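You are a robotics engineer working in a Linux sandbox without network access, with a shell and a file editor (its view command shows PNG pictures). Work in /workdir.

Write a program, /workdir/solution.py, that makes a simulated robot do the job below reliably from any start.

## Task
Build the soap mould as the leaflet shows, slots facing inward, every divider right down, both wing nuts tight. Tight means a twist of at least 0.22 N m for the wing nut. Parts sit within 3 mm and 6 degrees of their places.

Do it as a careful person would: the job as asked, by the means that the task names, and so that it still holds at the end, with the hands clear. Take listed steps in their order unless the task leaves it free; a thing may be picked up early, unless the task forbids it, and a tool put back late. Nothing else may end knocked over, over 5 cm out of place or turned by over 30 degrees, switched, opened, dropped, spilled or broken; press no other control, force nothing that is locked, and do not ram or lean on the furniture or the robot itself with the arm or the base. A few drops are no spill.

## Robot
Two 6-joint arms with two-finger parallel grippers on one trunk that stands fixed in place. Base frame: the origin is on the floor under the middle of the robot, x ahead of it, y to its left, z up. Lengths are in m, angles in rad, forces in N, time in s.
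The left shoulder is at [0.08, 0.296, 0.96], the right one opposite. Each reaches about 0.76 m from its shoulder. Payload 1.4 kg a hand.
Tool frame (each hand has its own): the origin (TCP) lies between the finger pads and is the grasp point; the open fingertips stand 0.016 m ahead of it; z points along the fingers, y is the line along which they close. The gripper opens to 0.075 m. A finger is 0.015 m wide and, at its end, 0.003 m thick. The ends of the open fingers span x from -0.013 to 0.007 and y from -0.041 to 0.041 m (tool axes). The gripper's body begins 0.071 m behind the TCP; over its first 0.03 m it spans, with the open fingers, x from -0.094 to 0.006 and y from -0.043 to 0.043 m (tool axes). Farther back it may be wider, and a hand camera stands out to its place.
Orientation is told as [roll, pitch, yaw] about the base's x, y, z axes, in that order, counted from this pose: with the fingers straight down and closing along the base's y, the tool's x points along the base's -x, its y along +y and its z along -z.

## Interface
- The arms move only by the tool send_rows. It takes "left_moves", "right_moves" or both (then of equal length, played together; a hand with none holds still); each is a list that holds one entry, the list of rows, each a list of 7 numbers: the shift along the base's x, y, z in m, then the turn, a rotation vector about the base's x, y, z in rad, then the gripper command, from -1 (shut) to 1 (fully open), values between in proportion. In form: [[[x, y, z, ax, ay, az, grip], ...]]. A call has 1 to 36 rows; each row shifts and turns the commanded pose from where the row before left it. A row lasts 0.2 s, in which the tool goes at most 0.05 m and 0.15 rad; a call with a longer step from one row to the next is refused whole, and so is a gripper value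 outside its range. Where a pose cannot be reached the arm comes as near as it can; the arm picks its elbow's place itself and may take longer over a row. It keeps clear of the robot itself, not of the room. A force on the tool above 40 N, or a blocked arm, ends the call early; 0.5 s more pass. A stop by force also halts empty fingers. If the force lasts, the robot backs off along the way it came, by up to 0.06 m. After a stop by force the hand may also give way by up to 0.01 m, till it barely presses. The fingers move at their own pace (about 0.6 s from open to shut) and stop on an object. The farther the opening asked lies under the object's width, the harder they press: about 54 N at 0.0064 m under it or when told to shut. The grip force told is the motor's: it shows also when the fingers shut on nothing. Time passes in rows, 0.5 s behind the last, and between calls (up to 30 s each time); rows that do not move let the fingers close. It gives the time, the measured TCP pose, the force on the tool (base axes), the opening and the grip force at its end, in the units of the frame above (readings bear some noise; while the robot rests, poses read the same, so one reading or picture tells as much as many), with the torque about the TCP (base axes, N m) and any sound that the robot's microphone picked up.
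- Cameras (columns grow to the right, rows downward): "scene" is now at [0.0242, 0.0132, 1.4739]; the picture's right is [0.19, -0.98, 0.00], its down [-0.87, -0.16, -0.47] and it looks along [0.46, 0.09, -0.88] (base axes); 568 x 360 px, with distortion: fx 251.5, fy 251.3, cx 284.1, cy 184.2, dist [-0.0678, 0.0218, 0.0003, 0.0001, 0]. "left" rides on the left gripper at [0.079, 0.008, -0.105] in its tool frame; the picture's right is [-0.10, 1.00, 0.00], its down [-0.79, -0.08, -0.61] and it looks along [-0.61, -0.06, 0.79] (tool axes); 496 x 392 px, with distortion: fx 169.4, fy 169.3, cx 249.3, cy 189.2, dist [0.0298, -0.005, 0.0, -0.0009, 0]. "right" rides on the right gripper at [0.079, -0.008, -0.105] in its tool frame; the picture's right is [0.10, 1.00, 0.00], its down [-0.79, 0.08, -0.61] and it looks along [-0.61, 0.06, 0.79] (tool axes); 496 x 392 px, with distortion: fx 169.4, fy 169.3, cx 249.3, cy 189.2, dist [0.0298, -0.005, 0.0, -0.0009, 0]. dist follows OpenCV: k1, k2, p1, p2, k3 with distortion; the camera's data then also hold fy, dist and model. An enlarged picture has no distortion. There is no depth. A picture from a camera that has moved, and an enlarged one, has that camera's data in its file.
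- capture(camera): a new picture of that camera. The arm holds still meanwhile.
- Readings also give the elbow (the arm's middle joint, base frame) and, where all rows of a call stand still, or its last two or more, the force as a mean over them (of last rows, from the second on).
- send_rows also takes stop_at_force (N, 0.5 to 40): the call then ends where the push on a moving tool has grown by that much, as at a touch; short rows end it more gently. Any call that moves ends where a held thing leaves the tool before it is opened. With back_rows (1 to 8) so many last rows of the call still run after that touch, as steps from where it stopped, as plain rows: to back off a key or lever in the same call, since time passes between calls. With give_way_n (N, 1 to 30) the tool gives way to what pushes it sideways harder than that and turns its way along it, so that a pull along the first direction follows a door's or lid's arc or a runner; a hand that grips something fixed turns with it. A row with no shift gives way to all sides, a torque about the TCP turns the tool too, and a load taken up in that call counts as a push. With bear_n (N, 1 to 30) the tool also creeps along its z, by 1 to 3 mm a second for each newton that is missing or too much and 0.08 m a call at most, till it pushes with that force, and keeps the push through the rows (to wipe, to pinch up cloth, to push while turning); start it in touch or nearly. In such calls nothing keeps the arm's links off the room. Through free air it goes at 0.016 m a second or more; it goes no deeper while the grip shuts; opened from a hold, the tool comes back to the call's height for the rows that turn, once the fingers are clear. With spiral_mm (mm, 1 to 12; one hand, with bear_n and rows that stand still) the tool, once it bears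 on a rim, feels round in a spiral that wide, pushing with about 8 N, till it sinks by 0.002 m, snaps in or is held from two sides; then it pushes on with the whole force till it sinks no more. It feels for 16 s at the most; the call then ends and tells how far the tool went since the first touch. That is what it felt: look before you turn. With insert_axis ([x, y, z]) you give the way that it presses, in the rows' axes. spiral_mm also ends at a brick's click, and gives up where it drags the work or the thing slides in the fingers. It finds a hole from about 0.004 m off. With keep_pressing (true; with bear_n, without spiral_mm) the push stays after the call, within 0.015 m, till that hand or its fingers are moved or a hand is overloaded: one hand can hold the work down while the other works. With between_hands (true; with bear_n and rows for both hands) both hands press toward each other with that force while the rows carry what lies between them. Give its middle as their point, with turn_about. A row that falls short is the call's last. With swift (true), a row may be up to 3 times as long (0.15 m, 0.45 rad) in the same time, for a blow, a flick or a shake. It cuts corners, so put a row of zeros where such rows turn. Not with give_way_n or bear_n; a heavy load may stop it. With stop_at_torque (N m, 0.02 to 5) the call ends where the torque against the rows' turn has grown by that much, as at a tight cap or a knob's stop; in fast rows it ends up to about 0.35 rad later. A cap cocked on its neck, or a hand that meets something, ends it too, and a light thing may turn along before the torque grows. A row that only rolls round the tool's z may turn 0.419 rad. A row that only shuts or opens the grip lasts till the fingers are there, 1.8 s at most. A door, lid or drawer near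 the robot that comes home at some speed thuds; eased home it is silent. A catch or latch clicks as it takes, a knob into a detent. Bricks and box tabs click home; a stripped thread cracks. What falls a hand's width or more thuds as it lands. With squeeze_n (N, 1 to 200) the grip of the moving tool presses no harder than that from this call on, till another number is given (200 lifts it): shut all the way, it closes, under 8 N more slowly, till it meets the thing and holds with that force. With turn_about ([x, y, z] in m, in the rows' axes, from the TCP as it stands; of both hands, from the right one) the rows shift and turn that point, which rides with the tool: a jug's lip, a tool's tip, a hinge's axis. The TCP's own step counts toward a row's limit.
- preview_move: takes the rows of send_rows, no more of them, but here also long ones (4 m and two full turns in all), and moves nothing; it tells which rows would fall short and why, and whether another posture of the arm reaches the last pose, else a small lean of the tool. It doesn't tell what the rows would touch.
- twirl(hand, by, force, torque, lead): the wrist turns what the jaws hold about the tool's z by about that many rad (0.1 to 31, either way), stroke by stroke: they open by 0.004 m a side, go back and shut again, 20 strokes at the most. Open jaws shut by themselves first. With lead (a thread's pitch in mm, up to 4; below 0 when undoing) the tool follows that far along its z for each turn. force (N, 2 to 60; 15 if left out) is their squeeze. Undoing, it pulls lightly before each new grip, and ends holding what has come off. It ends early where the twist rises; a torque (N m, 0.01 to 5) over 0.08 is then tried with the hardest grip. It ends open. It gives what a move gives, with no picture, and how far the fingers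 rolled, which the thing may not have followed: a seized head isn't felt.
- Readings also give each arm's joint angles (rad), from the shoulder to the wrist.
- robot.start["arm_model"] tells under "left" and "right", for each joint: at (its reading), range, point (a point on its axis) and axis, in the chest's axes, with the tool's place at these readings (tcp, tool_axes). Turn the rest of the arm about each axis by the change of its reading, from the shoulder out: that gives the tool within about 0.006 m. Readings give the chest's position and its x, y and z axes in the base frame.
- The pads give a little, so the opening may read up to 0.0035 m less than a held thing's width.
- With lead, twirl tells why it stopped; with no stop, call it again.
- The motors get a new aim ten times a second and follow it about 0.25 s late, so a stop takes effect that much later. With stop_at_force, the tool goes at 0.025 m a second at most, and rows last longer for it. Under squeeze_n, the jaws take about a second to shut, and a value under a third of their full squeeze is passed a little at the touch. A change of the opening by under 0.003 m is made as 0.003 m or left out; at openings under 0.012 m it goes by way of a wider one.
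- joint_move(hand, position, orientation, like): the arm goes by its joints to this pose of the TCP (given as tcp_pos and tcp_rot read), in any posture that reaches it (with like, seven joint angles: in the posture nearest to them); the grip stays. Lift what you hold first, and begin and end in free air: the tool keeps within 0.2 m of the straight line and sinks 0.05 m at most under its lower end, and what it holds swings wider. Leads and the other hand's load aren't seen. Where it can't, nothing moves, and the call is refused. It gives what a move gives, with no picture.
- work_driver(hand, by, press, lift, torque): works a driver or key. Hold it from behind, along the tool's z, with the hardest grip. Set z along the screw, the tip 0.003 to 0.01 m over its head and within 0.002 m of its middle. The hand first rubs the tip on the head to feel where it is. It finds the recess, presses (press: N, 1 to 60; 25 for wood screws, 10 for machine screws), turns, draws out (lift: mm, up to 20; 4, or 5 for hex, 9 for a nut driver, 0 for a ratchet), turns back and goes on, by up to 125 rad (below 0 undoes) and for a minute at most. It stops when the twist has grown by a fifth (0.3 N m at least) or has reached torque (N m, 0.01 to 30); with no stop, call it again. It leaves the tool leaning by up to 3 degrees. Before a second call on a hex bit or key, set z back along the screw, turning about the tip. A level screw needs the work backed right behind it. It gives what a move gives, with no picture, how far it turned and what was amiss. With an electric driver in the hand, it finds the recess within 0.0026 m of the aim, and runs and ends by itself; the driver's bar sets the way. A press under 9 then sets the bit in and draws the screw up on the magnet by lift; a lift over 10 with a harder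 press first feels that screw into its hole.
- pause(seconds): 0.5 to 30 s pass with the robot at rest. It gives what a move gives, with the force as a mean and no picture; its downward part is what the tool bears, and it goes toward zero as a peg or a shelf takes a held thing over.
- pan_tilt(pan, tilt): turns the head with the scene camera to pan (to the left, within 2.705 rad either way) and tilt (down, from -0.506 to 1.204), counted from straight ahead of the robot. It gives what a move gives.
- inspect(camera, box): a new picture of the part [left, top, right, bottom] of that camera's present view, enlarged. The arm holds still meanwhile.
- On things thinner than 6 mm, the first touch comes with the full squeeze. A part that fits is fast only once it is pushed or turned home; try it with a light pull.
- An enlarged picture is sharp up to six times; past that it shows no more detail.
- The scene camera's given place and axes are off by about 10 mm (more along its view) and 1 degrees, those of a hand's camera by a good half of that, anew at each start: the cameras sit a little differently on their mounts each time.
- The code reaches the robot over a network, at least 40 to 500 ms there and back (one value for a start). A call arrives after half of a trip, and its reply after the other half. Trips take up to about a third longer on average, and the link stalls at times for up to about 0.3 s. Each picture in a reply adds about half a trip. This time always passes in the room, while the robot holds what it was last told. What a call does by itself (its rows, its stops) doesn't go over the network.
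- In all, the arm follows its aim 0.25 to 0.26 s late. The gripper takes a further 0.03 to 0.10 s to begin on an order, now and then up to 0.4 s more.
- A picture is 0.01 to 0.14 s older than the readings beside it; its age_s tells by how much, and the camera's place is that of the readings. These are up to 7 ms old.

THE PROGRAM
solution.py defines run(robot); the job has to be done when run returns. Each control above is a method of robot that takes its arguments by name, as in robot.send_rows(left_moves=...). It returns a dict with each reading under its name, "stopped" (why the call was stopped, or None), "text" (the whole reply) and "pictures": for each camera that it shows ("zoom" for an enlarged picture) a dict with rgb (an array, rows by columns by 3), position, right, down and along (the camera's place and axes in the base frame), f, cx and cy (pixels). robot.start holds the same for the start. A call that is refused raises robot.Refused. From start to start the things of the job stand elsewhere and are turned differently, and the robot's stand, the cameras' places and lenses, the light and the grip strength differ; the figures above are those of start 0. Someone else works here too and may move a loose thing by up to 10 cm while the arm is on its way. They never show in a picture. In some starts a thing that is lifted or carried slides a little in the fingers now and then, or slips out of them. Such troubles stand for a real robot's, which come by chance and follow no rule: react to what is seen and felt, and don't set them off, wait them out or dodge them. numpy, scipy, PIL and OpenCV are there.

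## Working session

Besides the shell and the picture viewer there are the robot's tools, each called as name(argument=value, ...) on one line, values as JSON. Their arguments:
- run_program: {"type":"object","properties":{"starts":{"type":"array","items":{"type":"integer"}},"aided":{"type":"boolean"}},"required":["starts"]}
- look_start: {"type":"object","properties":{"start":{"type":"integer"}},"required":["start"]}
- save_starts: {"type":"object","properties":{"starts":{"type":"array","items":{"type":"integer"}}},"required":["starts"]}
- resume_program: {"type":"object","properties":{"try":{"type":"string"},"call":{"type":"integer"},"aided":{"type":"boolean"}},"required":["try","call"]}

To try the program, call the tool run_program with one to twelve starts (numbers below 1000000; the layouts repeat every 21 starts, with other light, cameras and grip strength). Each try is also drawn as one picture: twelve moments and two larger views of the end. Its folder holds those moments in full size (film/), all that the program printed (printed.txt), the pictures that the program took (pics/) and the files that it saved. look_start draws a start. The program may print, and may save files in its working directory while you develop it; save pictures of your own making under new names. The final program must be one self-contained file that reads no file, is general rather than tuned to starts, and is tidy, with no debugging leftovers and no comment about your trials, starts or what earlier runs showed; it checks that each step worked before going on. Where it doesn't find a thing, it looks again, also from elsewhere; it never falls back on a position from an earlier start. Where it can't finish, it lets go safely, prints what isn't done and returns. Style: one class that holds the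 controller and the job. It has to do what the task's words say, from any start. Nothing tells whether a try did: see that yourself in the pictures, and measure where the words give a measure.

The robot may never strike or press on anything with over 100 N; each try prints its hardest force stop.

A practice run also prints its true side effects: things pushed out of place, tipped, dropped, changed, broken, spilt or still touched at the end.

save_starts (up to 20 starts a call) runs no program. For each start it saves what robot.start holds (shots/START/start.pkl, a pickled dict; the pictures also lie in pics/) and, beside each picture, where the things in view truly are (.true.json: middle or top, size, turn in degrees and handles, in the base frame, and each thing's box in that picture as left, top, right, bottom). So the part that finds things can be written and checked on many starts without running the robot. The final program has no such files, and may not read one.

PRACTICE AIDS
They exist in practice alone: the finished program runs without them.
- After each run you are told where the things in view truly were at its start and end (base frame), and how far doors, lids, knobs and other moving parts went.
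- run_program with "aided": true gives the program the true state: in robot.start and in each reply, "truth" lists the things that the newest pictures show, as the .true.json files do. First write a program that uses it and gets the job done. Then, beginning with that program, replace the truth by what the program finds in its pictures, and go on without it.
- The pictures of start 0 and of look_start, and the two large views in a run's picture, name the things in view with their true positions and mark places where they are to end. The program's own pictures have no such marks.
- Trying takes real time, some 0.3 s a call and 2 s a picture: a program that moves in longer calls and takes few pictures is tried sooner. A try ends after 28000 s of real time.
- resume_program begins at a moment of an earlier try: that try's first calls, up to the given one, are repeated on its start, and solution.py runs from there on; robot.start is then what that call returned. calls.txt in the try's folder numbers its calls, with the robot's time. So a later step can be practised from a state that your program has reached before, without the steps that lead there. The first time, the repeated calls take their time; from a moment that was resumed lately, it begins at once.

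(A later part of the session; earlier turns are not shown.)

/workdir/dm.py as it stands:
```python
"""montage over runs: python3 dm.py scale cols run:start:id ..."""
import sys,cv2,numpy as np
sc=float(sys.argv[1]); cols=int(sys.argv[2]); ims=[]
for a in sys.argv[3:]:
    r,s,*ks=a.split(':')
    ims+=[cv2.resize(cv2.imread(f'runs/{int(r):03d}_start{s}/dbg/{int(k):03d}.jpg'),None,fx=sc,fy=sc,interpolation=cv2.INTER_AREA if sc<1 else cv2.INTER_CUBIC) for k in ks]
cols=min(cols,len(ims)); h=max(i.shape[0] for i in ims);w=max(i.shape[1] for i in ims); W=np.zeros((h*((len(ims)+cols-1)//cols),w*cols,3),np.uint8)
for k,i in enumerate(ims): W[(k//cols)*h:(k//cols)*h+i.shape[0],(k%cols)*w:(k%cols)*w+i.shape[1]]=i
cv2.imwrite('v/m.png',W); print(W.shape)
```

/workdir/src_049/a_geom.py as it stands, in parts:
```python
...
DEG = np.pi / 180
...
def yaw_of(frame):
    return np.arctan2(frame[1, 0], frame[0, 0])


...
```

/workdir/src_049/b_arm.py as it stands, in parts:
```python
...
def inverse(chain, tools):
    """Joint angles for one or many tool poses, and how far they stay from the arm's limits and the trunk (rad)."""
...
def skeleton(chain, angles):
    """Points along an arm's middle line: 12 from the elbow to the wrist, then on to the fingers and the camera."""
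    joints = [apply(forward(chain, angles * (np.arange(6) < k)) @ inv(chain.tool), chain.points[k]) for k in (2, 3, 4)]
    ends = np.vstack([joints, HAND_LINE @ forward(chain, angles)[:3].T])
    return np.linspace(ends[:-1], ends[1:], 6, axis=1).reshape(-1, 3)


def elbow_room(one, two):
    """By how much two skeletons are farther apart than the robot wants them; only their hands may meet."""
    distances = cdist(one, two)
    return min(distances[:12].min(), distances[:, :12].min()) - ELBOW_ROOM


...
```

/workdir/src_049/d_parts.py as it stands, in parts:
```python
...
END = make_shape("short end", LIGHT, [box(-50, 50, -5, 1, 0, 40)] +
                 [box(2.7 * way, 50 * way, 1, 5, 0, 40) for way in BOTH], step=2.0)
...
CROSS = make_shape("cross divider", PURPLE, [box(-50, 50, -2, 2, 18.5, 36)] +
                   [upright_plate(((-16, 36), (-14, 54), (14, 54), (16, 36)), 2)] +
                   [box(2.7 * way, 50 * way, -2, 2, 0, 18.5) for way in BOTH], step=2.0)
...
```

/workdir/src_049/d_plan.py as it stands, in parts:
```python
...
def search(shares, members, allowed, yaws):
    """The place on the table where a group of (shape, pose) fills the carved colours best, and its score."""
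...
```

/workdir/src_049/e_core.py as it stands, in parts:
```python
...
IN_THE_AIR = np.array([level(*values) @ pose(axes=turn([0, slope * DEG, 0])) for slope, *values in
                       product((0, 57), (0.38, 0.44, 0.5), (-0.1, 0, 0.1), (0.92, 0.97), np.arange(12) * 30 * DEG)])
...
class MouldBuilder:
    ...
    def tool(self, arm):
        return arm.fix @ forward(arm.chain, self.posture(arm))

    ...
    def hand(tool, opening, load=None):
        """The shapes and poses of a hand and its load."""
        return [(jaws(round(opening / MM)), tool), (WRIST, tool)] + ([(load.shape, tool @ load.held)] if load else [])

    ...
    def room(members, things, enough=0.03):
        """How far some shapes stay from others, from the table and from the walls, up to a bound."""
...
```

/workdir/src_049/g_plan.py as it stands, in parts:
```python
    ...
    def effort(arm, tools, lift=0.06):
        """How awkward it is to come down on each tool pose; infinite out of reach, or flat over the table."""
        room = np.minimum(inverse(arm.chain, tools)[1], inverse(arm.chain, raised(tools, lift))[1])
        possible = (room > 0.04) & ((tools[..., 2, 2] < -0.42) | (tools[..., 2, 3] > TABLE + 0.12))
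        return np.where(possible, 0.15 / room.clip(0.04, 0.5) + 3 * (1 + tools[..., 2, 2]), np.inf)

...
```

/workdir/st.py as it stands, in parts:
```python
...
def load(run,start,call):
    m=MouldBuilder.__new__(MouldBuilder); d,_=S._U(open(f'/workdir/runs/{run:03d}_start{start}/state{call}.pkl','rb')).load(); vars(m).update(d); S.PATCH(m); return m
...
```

```bash
cd /workdir && cat src/e_core.py src/b_arm.py
```

```text
# ------------------------------------------------------------------ the job

SHIVER = np.array([0.5, 1.1, -0.8, 0.7, -0.65, -0.7]) * DEG
FOLDED = np.array([0, -0.2, 0.3, 1.35, 0, 0])
STRETCHED = np.array([0, 0.45, -0.45, 1.35, 0, 0])
CARRY = np.array([0, 0.1, 0.05, 1.35, 0, 0])
MOST_SAG = 0.014
WIDE_OPEN = 0.075
RELEASE = 0.01
FEELING = (0, 2 * MM, 0, 3 * MM, 3 * MM, 4 * MM, 0, 5 * MM, 5 * MM)
SPIRAL = np.array([np.sin(k * np.pi / 24) * np.array([np.cos(k), np.sin(k)]) for k in range(24)])
ROUND_WINGS, ROUND_BOSS = 0.052, 0.022
TIGHT = 0.22
THREAD, PITCH = 7 * MM, 1.25 * MM
STARTED = THREAD + 4.5 * MM
BY_THE_WINGS = 7.0
PATIENCE = 7
CLEAR_LEAD = 18
STROKE = np.linspace(np.pi / 2, -np.pi / 2, 13)
SLOPS = np.array(list(product((0, -10, 10, -20, 20, -35, 35, -50, 50), (0, -7, 7, -15, 15, -25, 25, -35, 35))))
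TIP_ENDS = np.array([(-4.7 * MM, 0, 16 * MM, 1), (7 * MM, 0, 16 * MM, 1)])
IN_THE_AIR = np.array([level(*values) @ pose(axes=turn([0, slope * DEG, 0])) for slope, *values in
                       product((0, 57), (0.38, 0.44, 0.5), (-0.1, 0, 0.1), (0.92, 0.97), np.arange(12) * 30 * DEG)])
ASIDE = 0.69


class MouldBuilder:
    """Controls both arms and builds the mould."""

    def __init__(self, robot):
        self.robot = robot
        self.parts = []
        self.reserved = False
        self.failed = []
        self.block_shift = 0.0
        self.arms = [self.make_arm(side) for side in ("left", "right")]
        self.note(robot.start)

    # -------------------------------------------------------------- moving

    def make_arm(self, side):
        start = self.robot.start
        chain = make_chain(start["arm_model"][side], np.array(start["chest position"]))
        tool = self.read_pose(start, side)
        angles = inverse(chain, tool)[0]
        outward = np.sign(chain.points[0, 1]) * np.eye(6)[0]
        view = make_view(start["pictures"][side], TABLE_GREEN)
        return Record(side=side, outward=outward, chain=chain, angles=angles, aim=angles, sag=np.zeros(6),
                      offsets=np.zeros(6), fix=np.eye(4), doubt=STEADY, opening=WIDE_OPEN, load=None,
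                      resting=False, astray=False, mount=inv(tool) @ view.stated, table=view.table,
                      lens=Record(f=view.f, centre=view.centre, size=view.size))

    @staticmethod
    def read_pose(reply, side):
        axes = Rotation.from_euler("xyz", reply[side + "_tcp_rot"]).as_matrix() @ FINGERS_DOWN
        return pose(reply[side + "_tcp_pos"], axes)

    def note(self, reply):
        """Takes in the readings of a reply."""
        self.reply = reply
        for arm in self.arms:
            arm.angles = inverse(arm.chain, self.read_pose(reply, arm.side))[0]
            arm.width = reply[arm.side + "_gripper_width"]
            arm.force, arm.torque = (np.array(reply[arm.side + key]) for key in ("_ft_force", "_torque"))

    @staticmethod
    def posture(arm):
        """The joint angles as they truly are."""
        return arm.angles + arm.offsets

    def tool(self, arm):
        return arm.fix @ forward(arm.chain, self.posture(arm))

    @staticmethod
    def solve(arm, tools):
        return inverse(arm.chain, inv(arm.fix) @ tools)

    def send(self, arm, aims, **options):
        """Sends one row for each commanded posture. Returns why the robot stopped early, if it did."""
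        for first in range(0, len(aims), 36):
            batch = np.vstack([arm.aim, aims[first:first + 36]])
            tools = forward(arm.chain, batch)
            rows = np.c_[gap(tools[:-1], tools[1:]), np.full(len(batch) - 1, 2 * arm.opening / WIDE_OPEN - 1)]
            self.note(self.robot.send_rows(**{arm.side + "_moves": [rows.tolist()]}, **options))
            arm.resting = False
            stopped = self.reply["stopped"] or ("out of reach" if "out of reach" in self.reply["text"] else None)
            arm.aim, arm.astray = (arm.angles, True) if stopped else (batch[-1], arm.astray)
            LAG(self, arm)
            if arm.load and arm.width < arm.grasped - 2 * MM:
                raise Setback(f"the {arm.load.shape.name} slipped out of the jaws")
            if stopped:
                return stopped
        return None

    def glide(self, arm, postures, pace=1.0, shiver=0.0, **options):
        """Moves through true postures. A shiver, which dies away at the end, keeps the joints from sticking."""
        pace = min(pace, 0.6) if shiver else pace
        path = spaced(arm.chain, np.vstack([arm.aim + arm.offsets - arm.sag, postures]), 0.04 * pace, 0.12 * pace)
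        if shiver:
            path = np.vstack([path, [path[-1]] * 4])
            left = np.arange(len(path))[::-1]
            path += np.outer((-1) ** left * (left / 4).clip(0, 1), shiver * SHIVER)
        return self.send(arm, path - arm.offsets + arm.sag, **options)

    def slide(self, arm, *goals, **options):
        """Moves the tool along straight lines through the given poses."""
        tools = [arm.fix @ forward(arm.chain, arm.aim + arm.offsets - arm.sag)]
        for goal in goals:
            start, step = tools[-1], gap(tools[-1], goal)
            count = 1 + int(max(norm(step[:3]) / 0.015, norm(step[3:]) / 0.1))
            tools += [moved(start, *np.split(step * (k + 1) / count, 2)) for k in range(count)]
        return self.glide(arm, self.solve(arm, np.array(tools[1:]))[0], **options)

    def settle(self, arm, goal, within=1.2 * MM, tries=3, pace=0.4):
        """Moves to a pose in free air and corrects until the tool is there. Returns by how much it still misses.

        What a joint lacks is its sag.
        """
        wanted = self.solve(arm, goal)[0]
        for _ in range(tries):
            self.slide(arm, goal, pace=pace, shiver=1)
            miss = distance(self.tool(arm), goal)
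            sag = arm.sag + np.clip(miss / (6 * MM), 0.5, 0.8) * (wanted - self.posture(arm))
            arm.sag = sag / max(1, distance(*forward(arm.chain, np.array([wanted, wanted + sag]))) / MOST_SAG)
            if miss < within:
                break
        return miss

    def grip(self, arm, opening, **options):
        arm.opening = opening
        self.send(arm, arm.aim[None], **options)

    def other(self, arm):
        return self.arms[arm is self.arms[0]]

    @staticmethod
    def hand(tool, opening, load=None):
        """The shapes and poses of a hand and its load."""
        return [(jaws(round(opening / MM)), tool), (WRIST, tool)] + ([(load.shape, tool @ load.held)] if load else [])

    def things(self, *left_out):
        """The shapes and poses of what stands on the table."""
        loads = [arm.load for arm in self.arms if arm.load]
        return [(part.shape, part.pose) for part in self.parts if part not in loads and part not in left_out]

    @staticmethod
    def room(members, things, enough=0.03):
        """How far some shapes stay from others, from the table and from the walls, up to a bound."""
        least = enough
        for shape, frame in members:
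            corners = apply(frame, shape.corners)
            height = corners[:, 2].min() - TABLE
            least = min(least, height + (0.012 if shape is not WRIST and height > -1 * MM else 0),
                        ASIDE - np.abs(corners[:, 1]).max())
            for thing in things:
                least = clearance(shape, frame, *thing, least) if least > 0 else least
        return least

    def travel(self, arm, goal, alone=True):
        """Moves to a posture, swinging as far up on the way as it takes to keep clear of everything."""
        other = self.other(arm)
        if alone and not other.load:
            self.rest(other)
        things = self.things() + self.hand(self.tool(other), other.width, other.load)
        start, arm.fix, arm.doubt, arm.sag = self.posture(arm), np.eye(4), STEADY, np.zeros(6)
        bones = skeleton(other.chain, self.posture(other))

        def room_at(posture):
            tool = forward(arm.chain, posture)
            return min(self.room(self.hand(tool, arm.opening, arm.load), things), inverse(arm.chain, tool)[1] + 0.025,
                       elbow_room(skeleton(arm.chain, posture), bones) + 0.025)

        needed, ways = np.clip(0.8 * min(room_at(start), room_at(goal)), 0.004, 0.025), []
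        for shares in sorted(product((0, 0.15, 0.4, 1), repeat=2), key=sum):
            vias = [end + share * (CARRY - end) * (0, 1, 1, 1, 1, 0) for end, share in zip((start, goal), shares)]
            path = spaced(arm.chain, np.array([start, *vias, goal]), 0.025, 0.15)
            ways.append((sum(max(0, needed - room_at(posture)) ** 2 for posture in path), [*vias, goal]))
            if not ways[-1][0]:
                break
        if stopped := self.glide(arm, min(ways, key=lambda way: way[0])[1], pace=0.7 if arm.load else 1):
            raise Setback(f"the {arm.side} arm was stopped on its way ({stopped})")

    def rest(self, arm):
        if not arm.resting:
            self.travel(arm, FOLDED + 25 * DEG * arm.outward, alone=False)
            if arm.astray:  # after a stop, only this tells the commanded pose again
                tool = forward(arm.chain, arm.aim)
                orientation = Rotation.from_matrix(tool[:3, :3] @ FINGERS_DOWN).as_euler("xyz")
                self.note(self.robot.joint_move(hand=arm.side, like=list(self.reply[arm.side + "_joint angles"]),
                                                position=tool[:3, 3].tolist(), orientation=orientation.tolist()))
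            arm.resting, arm.astray = True, False

    # -------------------------------------------------------------- looking

    def camera(self, arm):
        return self.tool(arm) @ arm.mount

    def picture(self, arm, points=None, rim=12):
        """A view through the hand's camera, enlarged to the given points (camera's frame) if there are any."""
        if points is None:
            picture = self.robot.capture(camera=arm.side)["pictures"][arm.side]
        else:
            size = arm.lens.size
            pixels = project(arm.lens, points).clip(0, size)
            half = size / 2 * ((np.ptp(pixels, axis=0) + 2 * rim) / size).max().clip(1 / 6, 1)
            middle = ((pixels.min(0) + pixels.max(0)) / 2).clip(half, size - half)
            corners = np.r_[middle - half, middle + half].round().astype(int).tolist()
            picture = self.robot.inspect(camera=arm.side, box=corners)["pictures"]["zoom"]
        view = make_view(picture, arm.table)
        arm.table = 0.85 * arm.table + 0.15 * view.table
        return view

    def vantages(self, arm, point, away, heading=0.0, slant=0.0):
        """Postures that have a point in the free part of the picture, the nearest to the wishes first.

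        The heading is counted from the way in which the arm reaches for the point.
        """
        radial = np.arctan2(*(point - arm.chain.points[0])[1::-1])
        grid = np.meshgrid(np.arange(-9, 10) * 15 * DEG, np.arange(8) * 9 * DEG, (1, 1.25, 1.55, 1.9), (0, -0.5, 0.5))
        turns, slants, ranges, sways = (values.ravel() for values in grid)
        axes = turn(np.outer(radial + turns + sways, UP)) @ turn(np.outer(16 * DEG - slants, (0, 1, 0))) @ FINGERS_DOWN
        sight = np.c_[np.sin(slants) * np.cos(radial + turns), np.sin(slants) * np.sin(radial + turns), -np.cos(slants)]
        eyes = point - away * ranges[:, None] * sight
        postures, room = self.solve(arm, pose(eyes - axes @ arm.mount[:3, 3], axes))
        order = np.argsort(np.abs(turns - heading) + np.abs(slants - slant) + 2 * np.log(ranges) + 2 * np.abs(sways))
        return np.vstack([postures[order[room[order] > 0.1]], FOLDED])

    def shoot(self, arm):
        """A wide view with its arm and that arm's joint readings."""
        return Record(arm=arm, angles=arm.angles, view=self.picture(arm))

    def survey(self):
        """Takes shots of the whole table with both hands."""
        shots = []
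        for arm in self.arms:
            self.rest(arm)
        for arm in self.arms:
            arm.opening = WIDE_OPEN
            for swing, posture in ((20, STRETCHED), (-15, STRETCHED), (-50, STRETCHED),
                                   (-60, FOLDED), (-20, FOLDED), (25, FOLDED)):
                self.glide(arm, posture + swing * DEG * arm.outward)
                shots.append(self.shoot(arm))
        return shots

    @staticmethod
    def camera_of(shot):
        return forward(shot.arm.chain, shot.angles + shot.arm.offsets) @ shot.arm.mount

    def sight_fingers(self, arm):
        """Measures where the camera sits on the hand. Returns that pose and the share of the fingers found."""
        fingers = Record(shape=jaws(round(arm.width / MM)), pose=inv(arm.mount), held=True,
                         slack=np.repeat([0.01, 0.007], 3))
        view = self.picture(arm, apply(fingers.pose, box(0, 0, -0.05, 0.05, -0.03, 0.03)))
        fit([view], np.eye(4), ROUGH, [fingers], reaches=(50, 35, 20, 12, 8, 6, 5))
        return inv(fingers.pose), fingers.match

    def calibrate(self, shots):
        """Finds the joints' offsets and the cameras' mounts from several views of the fingers and of the base."""
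        found = [(body.match * body.support, self.camera_of(shot) @ body.pose) for shot in shots
                 if (body := spot_base(shot.view, self.camera_of(shot)))]
        if not found:
            raise Setback("the base is not in sight")
        rough = max(found, key=lambda entry: entry[0])[1]
        sightings = []
        for arm in self.arms:
            mounts = []
            for aside, away, slant in ((0, 0.36, 40), (50, 0.3, 0), (25, 0.36, 0), (0, 0.3, 0),
                                       (-25, 0.3, 40), (-50, 0.3, 0)):
                self.glide(arm, self.vantages(arm, rough[:3, 3], away, aside * DEG, slant * DEG)[0], shiver=1)
                if sum(match > 0.85 for _, match in mounts) < 2:
                    mounts.append(self.sight_fingers(arm))
                shots.append(self.shoot(arm))
                body = spot_base(shots[-1].view, self.camera(arm))
                if body:
                    close = self.picture(arm, apply(body.pose, BASE.at))
                    fit([close], np.eye(4), ROUGH, [body], reaches=(24, 16, 10, 6, 4, 3, 2, 2))
                if body and body.match > 0.8:
                    if np.dot((self.camera(arm) @ body.pose)[:3, 0], rough[:3, 0]) < 0:
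                        body.pose = body.pose @ HALF_TURN
                    sightings.append(Record(arm=arm, angles=arm.angles, base=body.pose))
            best = max(match for _, match in mounts)
            changes = [gap(arm.mount, mount) for mount, match in mounts if match > 0.8 * best]
            arm.mount = moved(arm.mount, *np.split(np.median(changes, 0), 2))
            self.rest(arm)
        mounts = [arm.mount for arm in self.arms]

        def misfit(values):
            for arm, mount, (offsets, change) in zip(self.arms, mounts, values[3:].reshape(2, 2, 6)):
                arm.offsets, arm.mount = offsets, pose(change[:3], turn(change[3:])) @ mount
            base = level(*values[:2], TABLE, values[2])
            gaps = [gap(self.camera_of(s), base @ inv(s.base)) / np.repeat([1.2 * MM, 0.2 * DEG], 3) for s in sightings]
            return np.r_[np.ravel(gaps), values[3:] / np.tile(np.repeat([2 * DEG, 0.6 * MM, 0.3 * DEG], (6, 3, 3)), 2)]

        result = least_squares(misfit, np.r_[rough[:2, 3], yaw_of(rough), np.zeros(24)], loss="soft_l1")
        misfit(result.x)
        DEBUG('cal', len(sightings), result.x[:2] * 1e3, result.x[2] / DEG, result.fun[:-24].reshape(-1, 6).std(0),
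              result.x[3:].reshape(2, 12) * np.repeat([57.3, 1e3, 57.3], (6, 3, 3)))
        for arm in self.arms:
            arm.chain.limits = arm.chain.read_limits + arm.offsets[:, None]
        return level(*result.x[:2], TABLE, result.x[2])


# ------------------------------------------------------------------ arms

JOINT_AXES = np.eye(3)[[2, 1, 1, 1, 2, 0]]
STRAIGHT = np.array([0, 0, np.pi / 2, 0, np.pi / 2, 0])
REAL_JOINTS = [0, 1, 3, 4, 5, 6]
HAND_LINE = np.array([(-0.044, 0, -0.06, 1), (0, 0, 0, 1), (0.08, 0, -0.105, 1)])
TRUNK_ROOM = np.array([0.082, 0.025, 0.06])
ELBOW_ROOM = 0.165
INWARD = 64 * DEG


def make_chain(model, chest):
    """An arm's links in the posture with a level forearm, from which all joint angles are counted here."""
    now, ranges, points, axes = (np.array(model[key], float)[REAL_JOINTS] for key in ("at", "range", "point", "axis"))
    points, axes, carry = points + chest, unit(axes), np.eye(4)
    for k in range(6):
        points[k], axes[k] = apply(carry, points[k]), carry[:3, :3] @ axes[k]
        carry = pose(points[k], turn(axes[k] * (STRAIGHT[k] - now[k]))) @ pose(-points[k]) @ carry
    sign = np.sign((axes * JOINT_AXES).sum(1))
    points[:, 1], points[4:, 0], points[4:, 2] = points[0, 1], points[4, 0], points[3, 2]
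    tcp = apply(carry, np.array(model["tcp"]) + chest)
    tool = pose((tcp[0], points[0, 1], tcp[2]), (carry[:3, :3] @ np.array(model["tool_axes"]).T).round())
    limits = np.sort((ranges - STRAIGHT[:, None]) * sign[:, None], 1)
    limits[0] = limits[0].clip(*np.sort(np.sign(points[0, 1]) * np.array([-INWARD, np.pi])))
    return Record(points=points, tool=tool, limits=limits, read_limits=limits)


def forward(chain, angles):
    """The tool's pose for one or many postures."""
    result = chain.tool
    for k in range(5, -1, -1):
        spin = turn(np.multiply.outer(angles[..., k], JOINT_AXES[k]))
        result = pose(chain.points[k] - spin @ chain.points[k], spin) @ result
    return result


def inverse(chain, tools):
    """Joint angles for one or many tool poses, and how far they stay from the arm's limits and the trunk (rad)."""
    root, shoulder, elbow, wrist, centre = chain.points[:5]
    axes = tools[..., :3, :3] @ chain.tool[:3, :3].T
    reach = tools[..., :3, 3] - axes @ (chain.tool[:3, 3] - centre)
    x, y = reach[..., 0] - root[0], reach[..., 1] - root[1]
    swing = np.arctan2(y, x)
    cos, sin = np.cos(swing)[..., None], np.sin(swing)[..., None]
    ahead, aside = cos * axes[..., 0, :] + sin * axes[..., 1, :], cos * axes[..., 1, :] - sin * axes[..., 0, :]
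    pitch = np.arctan2(-axes[..., 2, 0], ahead[..., 0])
    pitch = np.where(pitch < -np.pi / 2, pitch + 2 * np.pi, pitch)
    bend, roll = np.arcsin(aside[..., 0].clip(-1, 1)), np.arctan2(-aside[..., 2], aside[..., 1])
    upper, lower = (complex(*link[[0, 2]]) for link in (elbow - shoulder, wrist - elbow))
    span = (np.hypot(x, y) + root[0] - shoulder[0] + 1j * (reach[..., 2] - shoulder[2])
            - (centre[0] - wrist[0]) * np.exp(-1j * pitch))
    fold = (np.abs(span) ** 2 - abs(upper) ** 2 - abs(lower) ** 2) / (2 * abs(upper) * abs(lower))
    third = np.arccos(fold.clip(-1, 1)) + np.angle(lower / upper)
    second = np.angle((upper + lower * np.exp(-1j * third)) / span)
    angles = np.stack([swing, second, third, pitch - second - third, bend, roll], -1)
    room = np.minimum(angles - chain.limits[:, 0], chain.limits[:, 1] - angles).min(-1)
    x, y, z = np.moveaxis(tools[..., :3, :] @ HAND_LINE.T, -2, 0)
    shelf = norm(np.clip([x - 0.15, np.abs(y) - 0.43, z - 0.87], 0, None), axis=0)
    foot = norm([x - root[0], np.abs(y) - abs(root[1]), (z - shoulder[2]).clip(0)], axis=0) - 0.05
    return angles, np.min([room, 3 * (0.99 - np.abs(fold)), 20 * (np.minimum(shelf, foot) - TRUNK_ROOM).min(-1)], 0)


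def skeleton(chain, angles):
    """Points along an arm's middle line: 12 from the elbow to the wrist, then on to the fingers and the camera."""
    joints = [apply(forward(chain, angles * (np.arange(6) < k)) @ inv(chain.tool), chain.points[k]) for k in (2, 3, 4)]
    ends = np.vstack([joints, HAND_LINE @ forward(chain, angles)[:3].T])
    return np.linspace(ends[:-1], ends[1:], 6, axis=1).reshape(-1, 3)


def elbow_room(one, two):
    """By how much two skeletons are farther apart than the robot wants them; only their hands may meet."""
    distances = cdist(one, two)
    return min(distances[:12].min(), distances[:, :12].min()) - ELBOW_ROOM


def spaced(chain, postures, shift, spin):
    """Postures along a path through the given ones, at most a shift and a spin apart, closer at its ends."""
    fine = np.vstack([postures[:1]] + [np.linspace(a, b, 2 + int(np.abs(b - a).max() / 0.03))[1:]
                                       for a, b in zip(postures, postures[1:])])
    tools = forward(chain, fine)
    steps = gap(tools[:-1], tools[1:])
    clock = np.r_[0, np.maximum(norm(steps[:, :3], axis=1) / shift, norm(steps[:, 3:], axis=1) / spin).cumsum()]
    pace = np.ones(int(np.ceil(clock[-1])) + 1)
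    pace[[0, -1]] = 0.5
    ticks = pace.cumsum() * clock[-1] / pace.sum()
    return np.array([np.interp(ticks, clock, column) for column in fine.T]).T
```

```bash
cd /workdir && export OMP_NUM_THREADS=1 && cat > t24.py <<'E'
from st import *
import time
m=load(49,2,439)
L,R=m.arms
for shape in (END,CROSS):
    G=shape.grasps; tools=np.array([g.tool for g in G])
    edge=[i for i,g in enumerate(G) if abs(g.tool[2,1])>0.9 and g.tool[1,2]<0 and (g.tool@[0,0,.016,1])[0]>0]
    top=[i for i,g in enumerate(G) if abs(g.tool[1,1])>0.9]
    t=time.time()
    table=IN_THE_AIR[:,None]@tools
    eff=[m.effort(a,table) for a in m.arms]
    print(shape.name,len(edge),len(top),time.time()-t)
    for i in edge:
        holder=m.hand(IN_THE_AIR[0]@tools[i],G[i].width)
        rooms=np.array([m.room(m.hand(IN_THE_AIR[0]@tools[j],G[j].opening),holder,0.015) for j in top])
        c=np.where(rooms>1.2e-3,6*(1-rooms/0.015)**2,np.inf)+[G[j].cost for j in top]
        out=[]
        for h in (0,1):
            tot=eff[h][:,i,None]+np.where(table[:,top,2,2]<-0.6,eff[1-h][:,top],np.inf)+c
            best=None;n=0
            for flat in np.argsort(tot,axis=None)[:400]:
                k,j=np.unravel_index(flat,tot.shape)
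                if tot[k,j]==np.inf: break
                n+=1
                if elbow_room(skeleton(m.arms[h].chain,inverse(m.arms[h].chain,table[k,i])[0]),skeleton(m.arms[1-h].chain,inverse(m.arms[1-h].chain,table[k,top[j]])[0]))>0.01:
                    best=(round(tot[k,j],1),round(eff[h][k,i],1),n,(IN_THE_AIR[k][:3,3]*1e3).round().tolist(),round(yaw_of(IN_THE_AIR[k])/DEG),round(np.arccos(IN_THE_AIR[k][2,2].clip(-1,1))/DEG)); break
            out.append(best)
        print(i,'camx',round(tools[i][0,0],1),'zx',round(tools[i][0,2],2),'best c',c.min().round(1),*[str(o).replace('np.float64','') for o in out])
    print(time.time()-t)
E
python3 t24.py
```

```text
short end 18 126 0.25649142265319824
162 camx -0.9 zx -0.5 best c 0.0 ((3.9), (3.4), 1, [380.0, -100.0, 920.0], 30, 0) ((5.7), (4.5), 2, [440.0, 100.0, 920.0], 180, 0)
163 camx -0.9 zx -0.34 best c 0.0 ((4.0), (3.3), 1, [440.0, -100.0, 920.0], 30, 0) ((5.3), (4.5), 1, [440.0, 100.0, 920.0], 180, 0)
164 camx -1.0 zx -0.17 best c 0.0 ((4.0), (3.3), 1, [500.0, -100.0, 920.0], 30, 0) ((5.1), (4.2), 1, [440.0, 100.0, 920.0], 180, 0)
165 camx -1.0 zx 0.0 best c 0.0 ((4.0), (3.3), 1, [500.0, -100.0, 920.0], 30, 0) ((4.4), (3.5), 1, [500.0, 100.0, 920.0], 180, 0)
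166 camx -1.0 zx 0.17 best c 0.0 ((4.1), (3.3), 1, [440.0, -100.0, 920.0], 0, 0) ((4.8), (3.6), 1, [500.0, 100.0, 920.0], 150, 0)
167 camx -0.9 zx 0.34 best c 0.0 ((4.1), (3.3), 1, [500.0, -100.0, 920.0], 0, 0) ((4.7), (2.7), 1, [440.0, -100.0, 920.0], 180, 57)
168 camx -0.9 zx 0.5 best c 0.1 ((4.1), (3.3), 1, [500.0, -100.0, 920.0], 0, 0) ((4.7), (2.7), 1, [440.0, -100.0, 920.0], 180, 57)
169 camx -0.8 zx 0.62 best c 0.2 None None
170 camx -0.7 zx 0.71 best c 0.4 None None
171 camx 0.9 zx 0.5 best c 3.4 None ((8.3), (3.7), 1, [440.0, 100.0, 920.0], 90, 0)
172 camx 0.9 zx 0.34 best c 4.4 None ((9.6), (4.1), 1, [440.0, 100.0, 920.0], 90, 0)
173 camx 1.0 zx 0.17 best c 1.4 None None
174 camx 1.0 zx 0.0 best c 0.1 ((4.3), (3.4), 1, [500.0, -100.0, 920.0], 0, 0) ((4.3), (3.5), 1, [440.0, 100.0, 920.0], 180, 57)
175 camx 1.0 zx -0.17 best c 0.1 ((4.2), (3.4), 1, [500.0, -100.0, 920.0], 30, 0) ((5.2), (3.5), 1, [440.0, 100.0, 920.0], 180, 0)
176 camx 0.9 zx -0.34 best c 0.1 ((4.2), (3.4), 1, [500.0, -100.0, 920.0], 30, 0) ((4.7), (3.4), 1, [500.0, 100.0, 920.0], 180, 0)
177 camx 0.9 zx -0.5 best c 0.0 ((4.2), (3.4), 1, [440.0, -100.0, 920.0], 30, 0) ((4.4), (3.5), 1, [500.0, 100.0, 920.0], 180, 0)
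178 camx 0.8 zx -0.62 best c 0.0 ((4.2), (3.5), 1, [380.0, -100.0, 970.0], 30, 0) ((4.5), (3.6), 1, [500.0, 100.0, 920.0], 150, 0)
179 camx 0.7 zx -0.71 best c 0.0 ((4.3), (3.4), 1, [500.0, -100.0, 920.0], 60, 0) ((5.3), (4.4), 10, [440.0, 100.0, 920.0], 180, 0)
2.9876108169555664
cross divider 18 18 0.0972588062286377
54 camx -0.9 zx -0.5 best c 0.0 ((4.0), (3.4), 1, [380.0, -100.0, 920.0], 30, 0) ((6.1), (4.9), 5, [440.0, 100.0, 920.0], 180, 0)
55 camx -0.9 zx -0.34 best c 0.0 ((4.0), (3.3), 1, [440.0, -100.0, 920.0], 30, 0) ((4.6), (3.7), 1, [500.0, 100.0, 920.0], 180, 0)
56 camx -1.0 zx -0.17 best c 0.0 ((4.1), (3.3), 1, [500.0, -100.0, 920.0], 30, 0) ((4.4), (3.6), 1, [500.0, 100.0, 920.0], 150, 0)
57 camx -1.0 zx 0.0 best c 0.0 ((4.1), (3.3), 1, [380.0, -100.0, 920.0], 0, 0) ((4.4), (3.5), 1, [500.0, 100.0, 920.0], 180, 0)
58 camx -1.0 zx 0.17 best c 0.0 ((4.0), (3.3), 1, [440.0, -100.0, 920.0], 0, 0) ((4.6), (3.6), 1, [500.0, 100.0, 920.0], 150, 0)
59 camx -0.9 zx 0.34 best c 0.0 ((4.1), (3.4), 1, [440.0, -100.0, 920.0], 0, 0) ((4.9), (2.7), 1, [440.0, -100.0, 920.0], 180, 57)
60 camx -0.9 zx 0.5 best c 0.1 ((4.5), (3.3), 1, [500.0, -100.0, 920.0], 0, 0) ((5.7), (2.7), 1, [440.0, -100.0, 920.0], 180, 57)
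61 camx -0.8 zx 0.62 best c 0.9 ((5.3), (3.3), 1, [500.0, -100.0, 920.0], 0, 0) ((7.0), (2.2), 1, [380.0, -100.0, 920.0], 180, 57)
62 camx -0.7 zx 0.71 best c 2.5 None ((9.0), (3.5), 3, [440.0, 100.0, 920.0], 150, 0)
63 camx 0.9 zx 0.5 best c inf None None
64 camx 0.9 zx 0.34 best c inf None None
65 camx 1.0 zx 0.17 best c 3.1 ((7.4), (3.3), 1, [500.0, -100.0, 920.0], 0, 0) ((6.7), (2.9), 1, [500.0, 100.0, 920.0], 150, 57)
66 camx 1.0 zx 0.0 best c 1.1 ((5.5), (3.3), 1, [500.0, -100.0, 970.0], 30, 0) ((5.8), (3.4), 1, [500.0, 100.0, 920.0], 180, 57)
67 camx 1.0 zx -0.17 best c 0.1 ((4.4), (3.4), 1, [500.0, -100.0, 920.0], 30, 0) ((5.4), (3.3), 1, [500.0, 100.0, 920.0], 180, 0)
68 camx 0.9 zx -0.34 best c 0.0 ((4.1), (3.4), 1, [500.0, -100.0, 920.0], 30, 0) ((4.6), (3.4), 1, [500.0, 100.0, 920.0], 180, 0)
69 camx 0.9 zx -0.5 best c 0.0 ((4.2), (3.4), 1, [500.0, -100.0, 920.0], 30, 0) ((4.4), (3.5), 1, [500.0, 100.0, 920.0], 180, 0)
70 camx 0.8 zx -0.62 best c 0.0 ((4.3), (3.5), 1, [380.0, -100.0, 970.0], 30, 0) ((4.4), (3.7), 1, [500.0, 100.0, 920.0], 150, 0)
71 camx 0.7 zx -0.71 best c 0.0 ((4.4), (3.5), 1, [500.0, -100.0, 920.0], 60, 0) ((4.6), (3.7), 1, [500.0, 100.0, 920.0], 180, 0)
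0.4613187313079834
```

```bash
cd /workdir && python3 dm.py 1 3 49:11:89:92:93:136:158 && awk '/saved stock call 682/,/saved trouble call 699/' runs/049_start17/printed.txt | cut -c1-180
```

```text
(776, 1488, 3)
== saved stock call 682 t 1192.1
plan cross divider [6.78 6.78 0.72] right slop [-0. -0.  0.] tip [-42.53  14.38  18.  ] tilt [20, -52] to [ 440. -100.  970.] 60
  scores [120. 120. 119.  -5. -12. -21. -36.]
#175 choose r CROSS z2.6 0.94/196 shift [-9.9 -9.  -0.1] fix [ 0.2  0.1 -0.1]
#176 look r CROSS z4.9 0.98/182 shift [1.9 1.  0. ] fix [-0.6 -0.1  0.1]
  approach miss [-1.5 -0.2  0.1  0.1 -0.5 -0.1] [-0.2  0.3  1.5]
  width 0.0348 0.036000000000000004
#177 load r CROSS z4.8 0.94/146 shift [0. 0. 0.] fix [0. 0. 0.] held [ 0.1 -1.7  0.   0.1  0.  -0.2]
plan cross divider [9.34 9.34 1.19] left slop [-0.  0. -0.] tip [10.61 -0.   52.02] tilt [45, 45] to [371.55  21.05 762.  ] -178
plan cross divider [8.12 8.12 0.95] left slop [-0.  0.  0.] tip [ 9.06 -0.   53.22] tilt [38, 38] to [371.55  21.05 762.  ] -178
plan cross divider [7.18 7.18 0.9 ] left slop [0. 0. 0.] tip [ 7.13 -0.   54.36] tilt [30, 30] to [371.55  21.05 762.  ] -178
plan cross divider [8.48 8.48 1.31] left slop [-0.  0.  0.] tip [ 9.06 -0.   53.22] tilt [38, 38] to [371.55  21.05 762.  ] -178
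plan cross divider [7.04 7.04 0.75] left slop [0. 0. 0.] tip [ 7.13 -0.   54.36] tilt [30, 30] to [371.55  21.05 762.  ] -178
#178 load r CROSS z4.7 0.91/139 shift [0. 0. 0.] fix [0. 0. 0.] held [ 0.4 -0.2  0.2  0.2 -0.1  0. ]
  scores [ 62.  62.  59.  23.   2. -15. -19.]
#179 choose l CROSS z2.0 0.60/144 shift [ 2.5 -4.8  0. ] fix [0.2 0.  0. ]
#180 look l CROSS z2.9 0.50/131 shift [ 1.1 -0.4  0.1] fix [ 0.9 -0.  -0. ]
Setback: the cross divider is no longer in its place.
  in Runti build > work > wrapped > fit_in > fetch > pick > approach call 699 t 1230.0
== saved trouble call 699 t 1230.0
```

View /workdir/v/m.png

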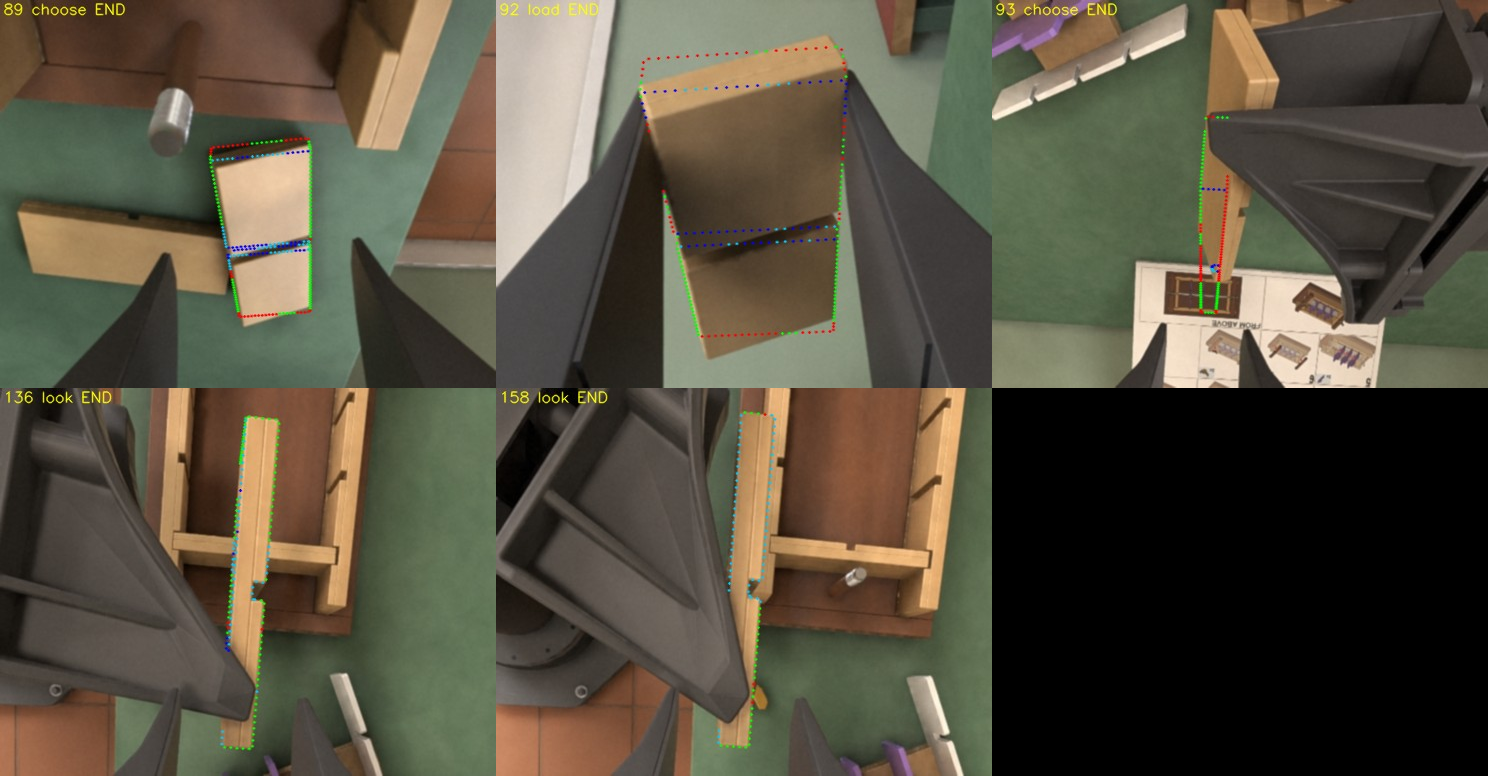

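```bash
cd /workdir && cat > t25.py <<'E'
import glob,re
for f in sorted(glob.glob('runs/0*/printed.txt')):
    L=open(f).read().split('\n'); np_=0
    for i,l in enumerate(L):
        if l.startswith('  width'): np_+=1
        if 'slipped out' in l and l.startswith('Setback') and not any(x.startswith('DROP') for x in L[i-3:i]):
            name=re.search('the (.*) slipped',l)[1]
            plan=[x for x in L[:i] if x.startswith('plan '+name)]
            before=[re.search(r'\] \[(.*)\]',x)[1] for x in L[:i] if x.startswith('located '+name)][-2:]
            after=[x[8+len(name):] for x in L[i:] if x.startswith('located '+name)][:2]
            print(f[5:-12],'pick#',np_,name,'|',L[i+1].split('>',2)[-1][-75:],'\n      before',before,'after',after, 'resumed' if L[0].startswith('resumed') else '')
E
python3 t25.py
```

```text
034_start4 pick# 8 short end |  fit_in > fetch > pick > check_load call 340 t 596.3 
      before ['554. 378. 740.', '428. 180. 740.'] after [' [0.7  0.37 0.34] [548. 376. 740.] 58', ' [0.68 0.34 0.34] [444. 414. 740.] 90'] 
035_start1 pick# 16 wing nut | art_nut > set_aside > fetch > pick > slide > glide > send call 734 t 1496.8 
      before [' 269.18 -529.58  747.57', ' 376. -288.  740.'] after [' [0.43 0.42 0.41] [ 272.36 -552.94  747.57] 158', ' [0.39 0.32 0.3 ] [ 368.05 -286.53  747.57] 55'] 
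035_start5 pick# 5 long side |  fit_in > fetch > pick > slide > glide > send call 284 t 509.9 
      before ['390. 258. 740.', '304. 244. 740.'] after [' [0.67 0.3  0.29] [390. 256. 740.] 72'] 
035_start6 pick# 4 wing nut | ing_base > set_aside > fetch > pick > slide > glide > send call 144 t 223.8 
      before [' 411.68 -189.5   747.57', '467.32 -35.56 747.57'] after [' [0.58 0.38 0.38] [ 412.5  -187.32  747.57] -165', ' [0.24 0.22 0.17] [ 409.43 -460.02  747.57] -34'] 
037_start5 pick# 17 wing nut | ut > set_aside > fetch > put_down > travel > glide > send call 590 t 1064.7 
      before [' 321.65 -158.    747.57', ' 302.74 -306.09  747.57'] after [' [0.62 0.38 0.51] [ 263.39 -312.22  747.57] -103', ' [0.37 0.31 0.29] [ 346.42 -358.81  747.57] 83'] 
037_start6 pick# 8 long side |  fit_in > fetch > pick > slide > glide > send call 388 t 610.8 
      before ['570. 398. 740.', '402. 434. 740.'] after [' [0.57 0.3  0.28] [420. 370. 740.] -91'] 
040_start15 pick# 6 short end |  fit_in > fetch > pick > slide > glide > send call 331 t 610.9 
      before ['564. 178. 740.', '334. 134. 740.'] after [' [0.53 0.19 0.17] [234. 536. 740.] -93', ' [0.54 0.16 0.15] [232. 516. 740.] -93'] 
040_start19 pick# 14 clamp bar | fit_in > insert > lower > line_up > travel > glide > send call 578 t 1051.9 
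      before ['342. 208. 756.', '682. 350. 740.'] after [' [0.73 0.57 0.77] [426. 350. 756.] -25', ' [0.76 0.56 0.75] [424. 350. 740.] 155'] 
044_start19 pick# 10 wing nut | art_nut > set_aside > fetch > pick > slide > glide > send call 838 t 1542.8 
      before [' 329.29 -204.42  747.57', '352.74 300.09 747.57'] after [' [0.41 0.35 0.34] [360.82 295.64 747.57] -150', ' [0.45 0.32 0.31] [ 358.87 -240.33  747.57] -150'] resumed
046_start11 pick# 5 long side |  fit_in > fetch > pick > slide > glide > send call 285 t 547.7 
      before ['536. 464. 740.', '412. 394. 740.'] after [' [0.52 0.33 0.31] [530. 462. 740.] -98'] 
046_start15 pick# 2 short end | ing_base > set_aside > fetch > pick > slide > glide > send call 128 t 229.3 
      before ['564. 182. 740.', '330. 136. 740.'] after [' [0.58 0.32 0.33] [326. 136. 740.] -167', ' [0.57 0.18 0.17] [232. 526. 740.] 89'] 
046_start4 pick# 1 long side | ing_base > set_aside > fetch > pick > slide > glide > send call 106 t 189.2 
      before ['384. 486. 740.', '456. 382. 740.'] after [' [0.6  0.32 0.31] [384. 480. 740.] 92', ' [0.56 0.32 0.28] [446. 376. 740.] 84'] 
047_start32 pick# 12 clamp bar |  fit_in > fetch > pick > slide > glide > send call 501 t 838.9 
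      before ['392.  96. 740.', '704. 352. 740.'] after [' [0.68 0.52 0.57] [ 446. -416.  740.] -85', ' [0.45 0.37 0.39] [692. 348. 740.] 74'] 
047_start32 pick# 16 wing nut | ut > set_aside > fetch > put_down > travel > glide > send call 664 t 1096.0 
      before [' 391.51 -286.59  747.57', ' 407.88 -509.22  747.57'] after [' [0.63 0.37 0.5 ] [ 447.03 -300.84  747.57] -18', ' [0.52 0.39 0.37] [ 407.12 -511.78  747.57] 113'] 
048_start35 pick# 15 wing nut | art_nut > set_aside > fetch > pick > slide > glide > send call 821 t 1510.8 
      before [' 385.69 -399.3   747.57', ' 404.45 -232.97  747.57'] after [' [0.49 0.37 0.33] [ 401.66 -214.86  747.57] 120'] 
049_start3 pick# 4 long side |  wrapped > fit_in > fetch > pick > slide > glide > send call 269 t 431.2 
      before ['332. 506. 740.', '390. 346. 740.'] after [' [0.7  0.2  0.21] [328. 488. 740.] -91'] 
```

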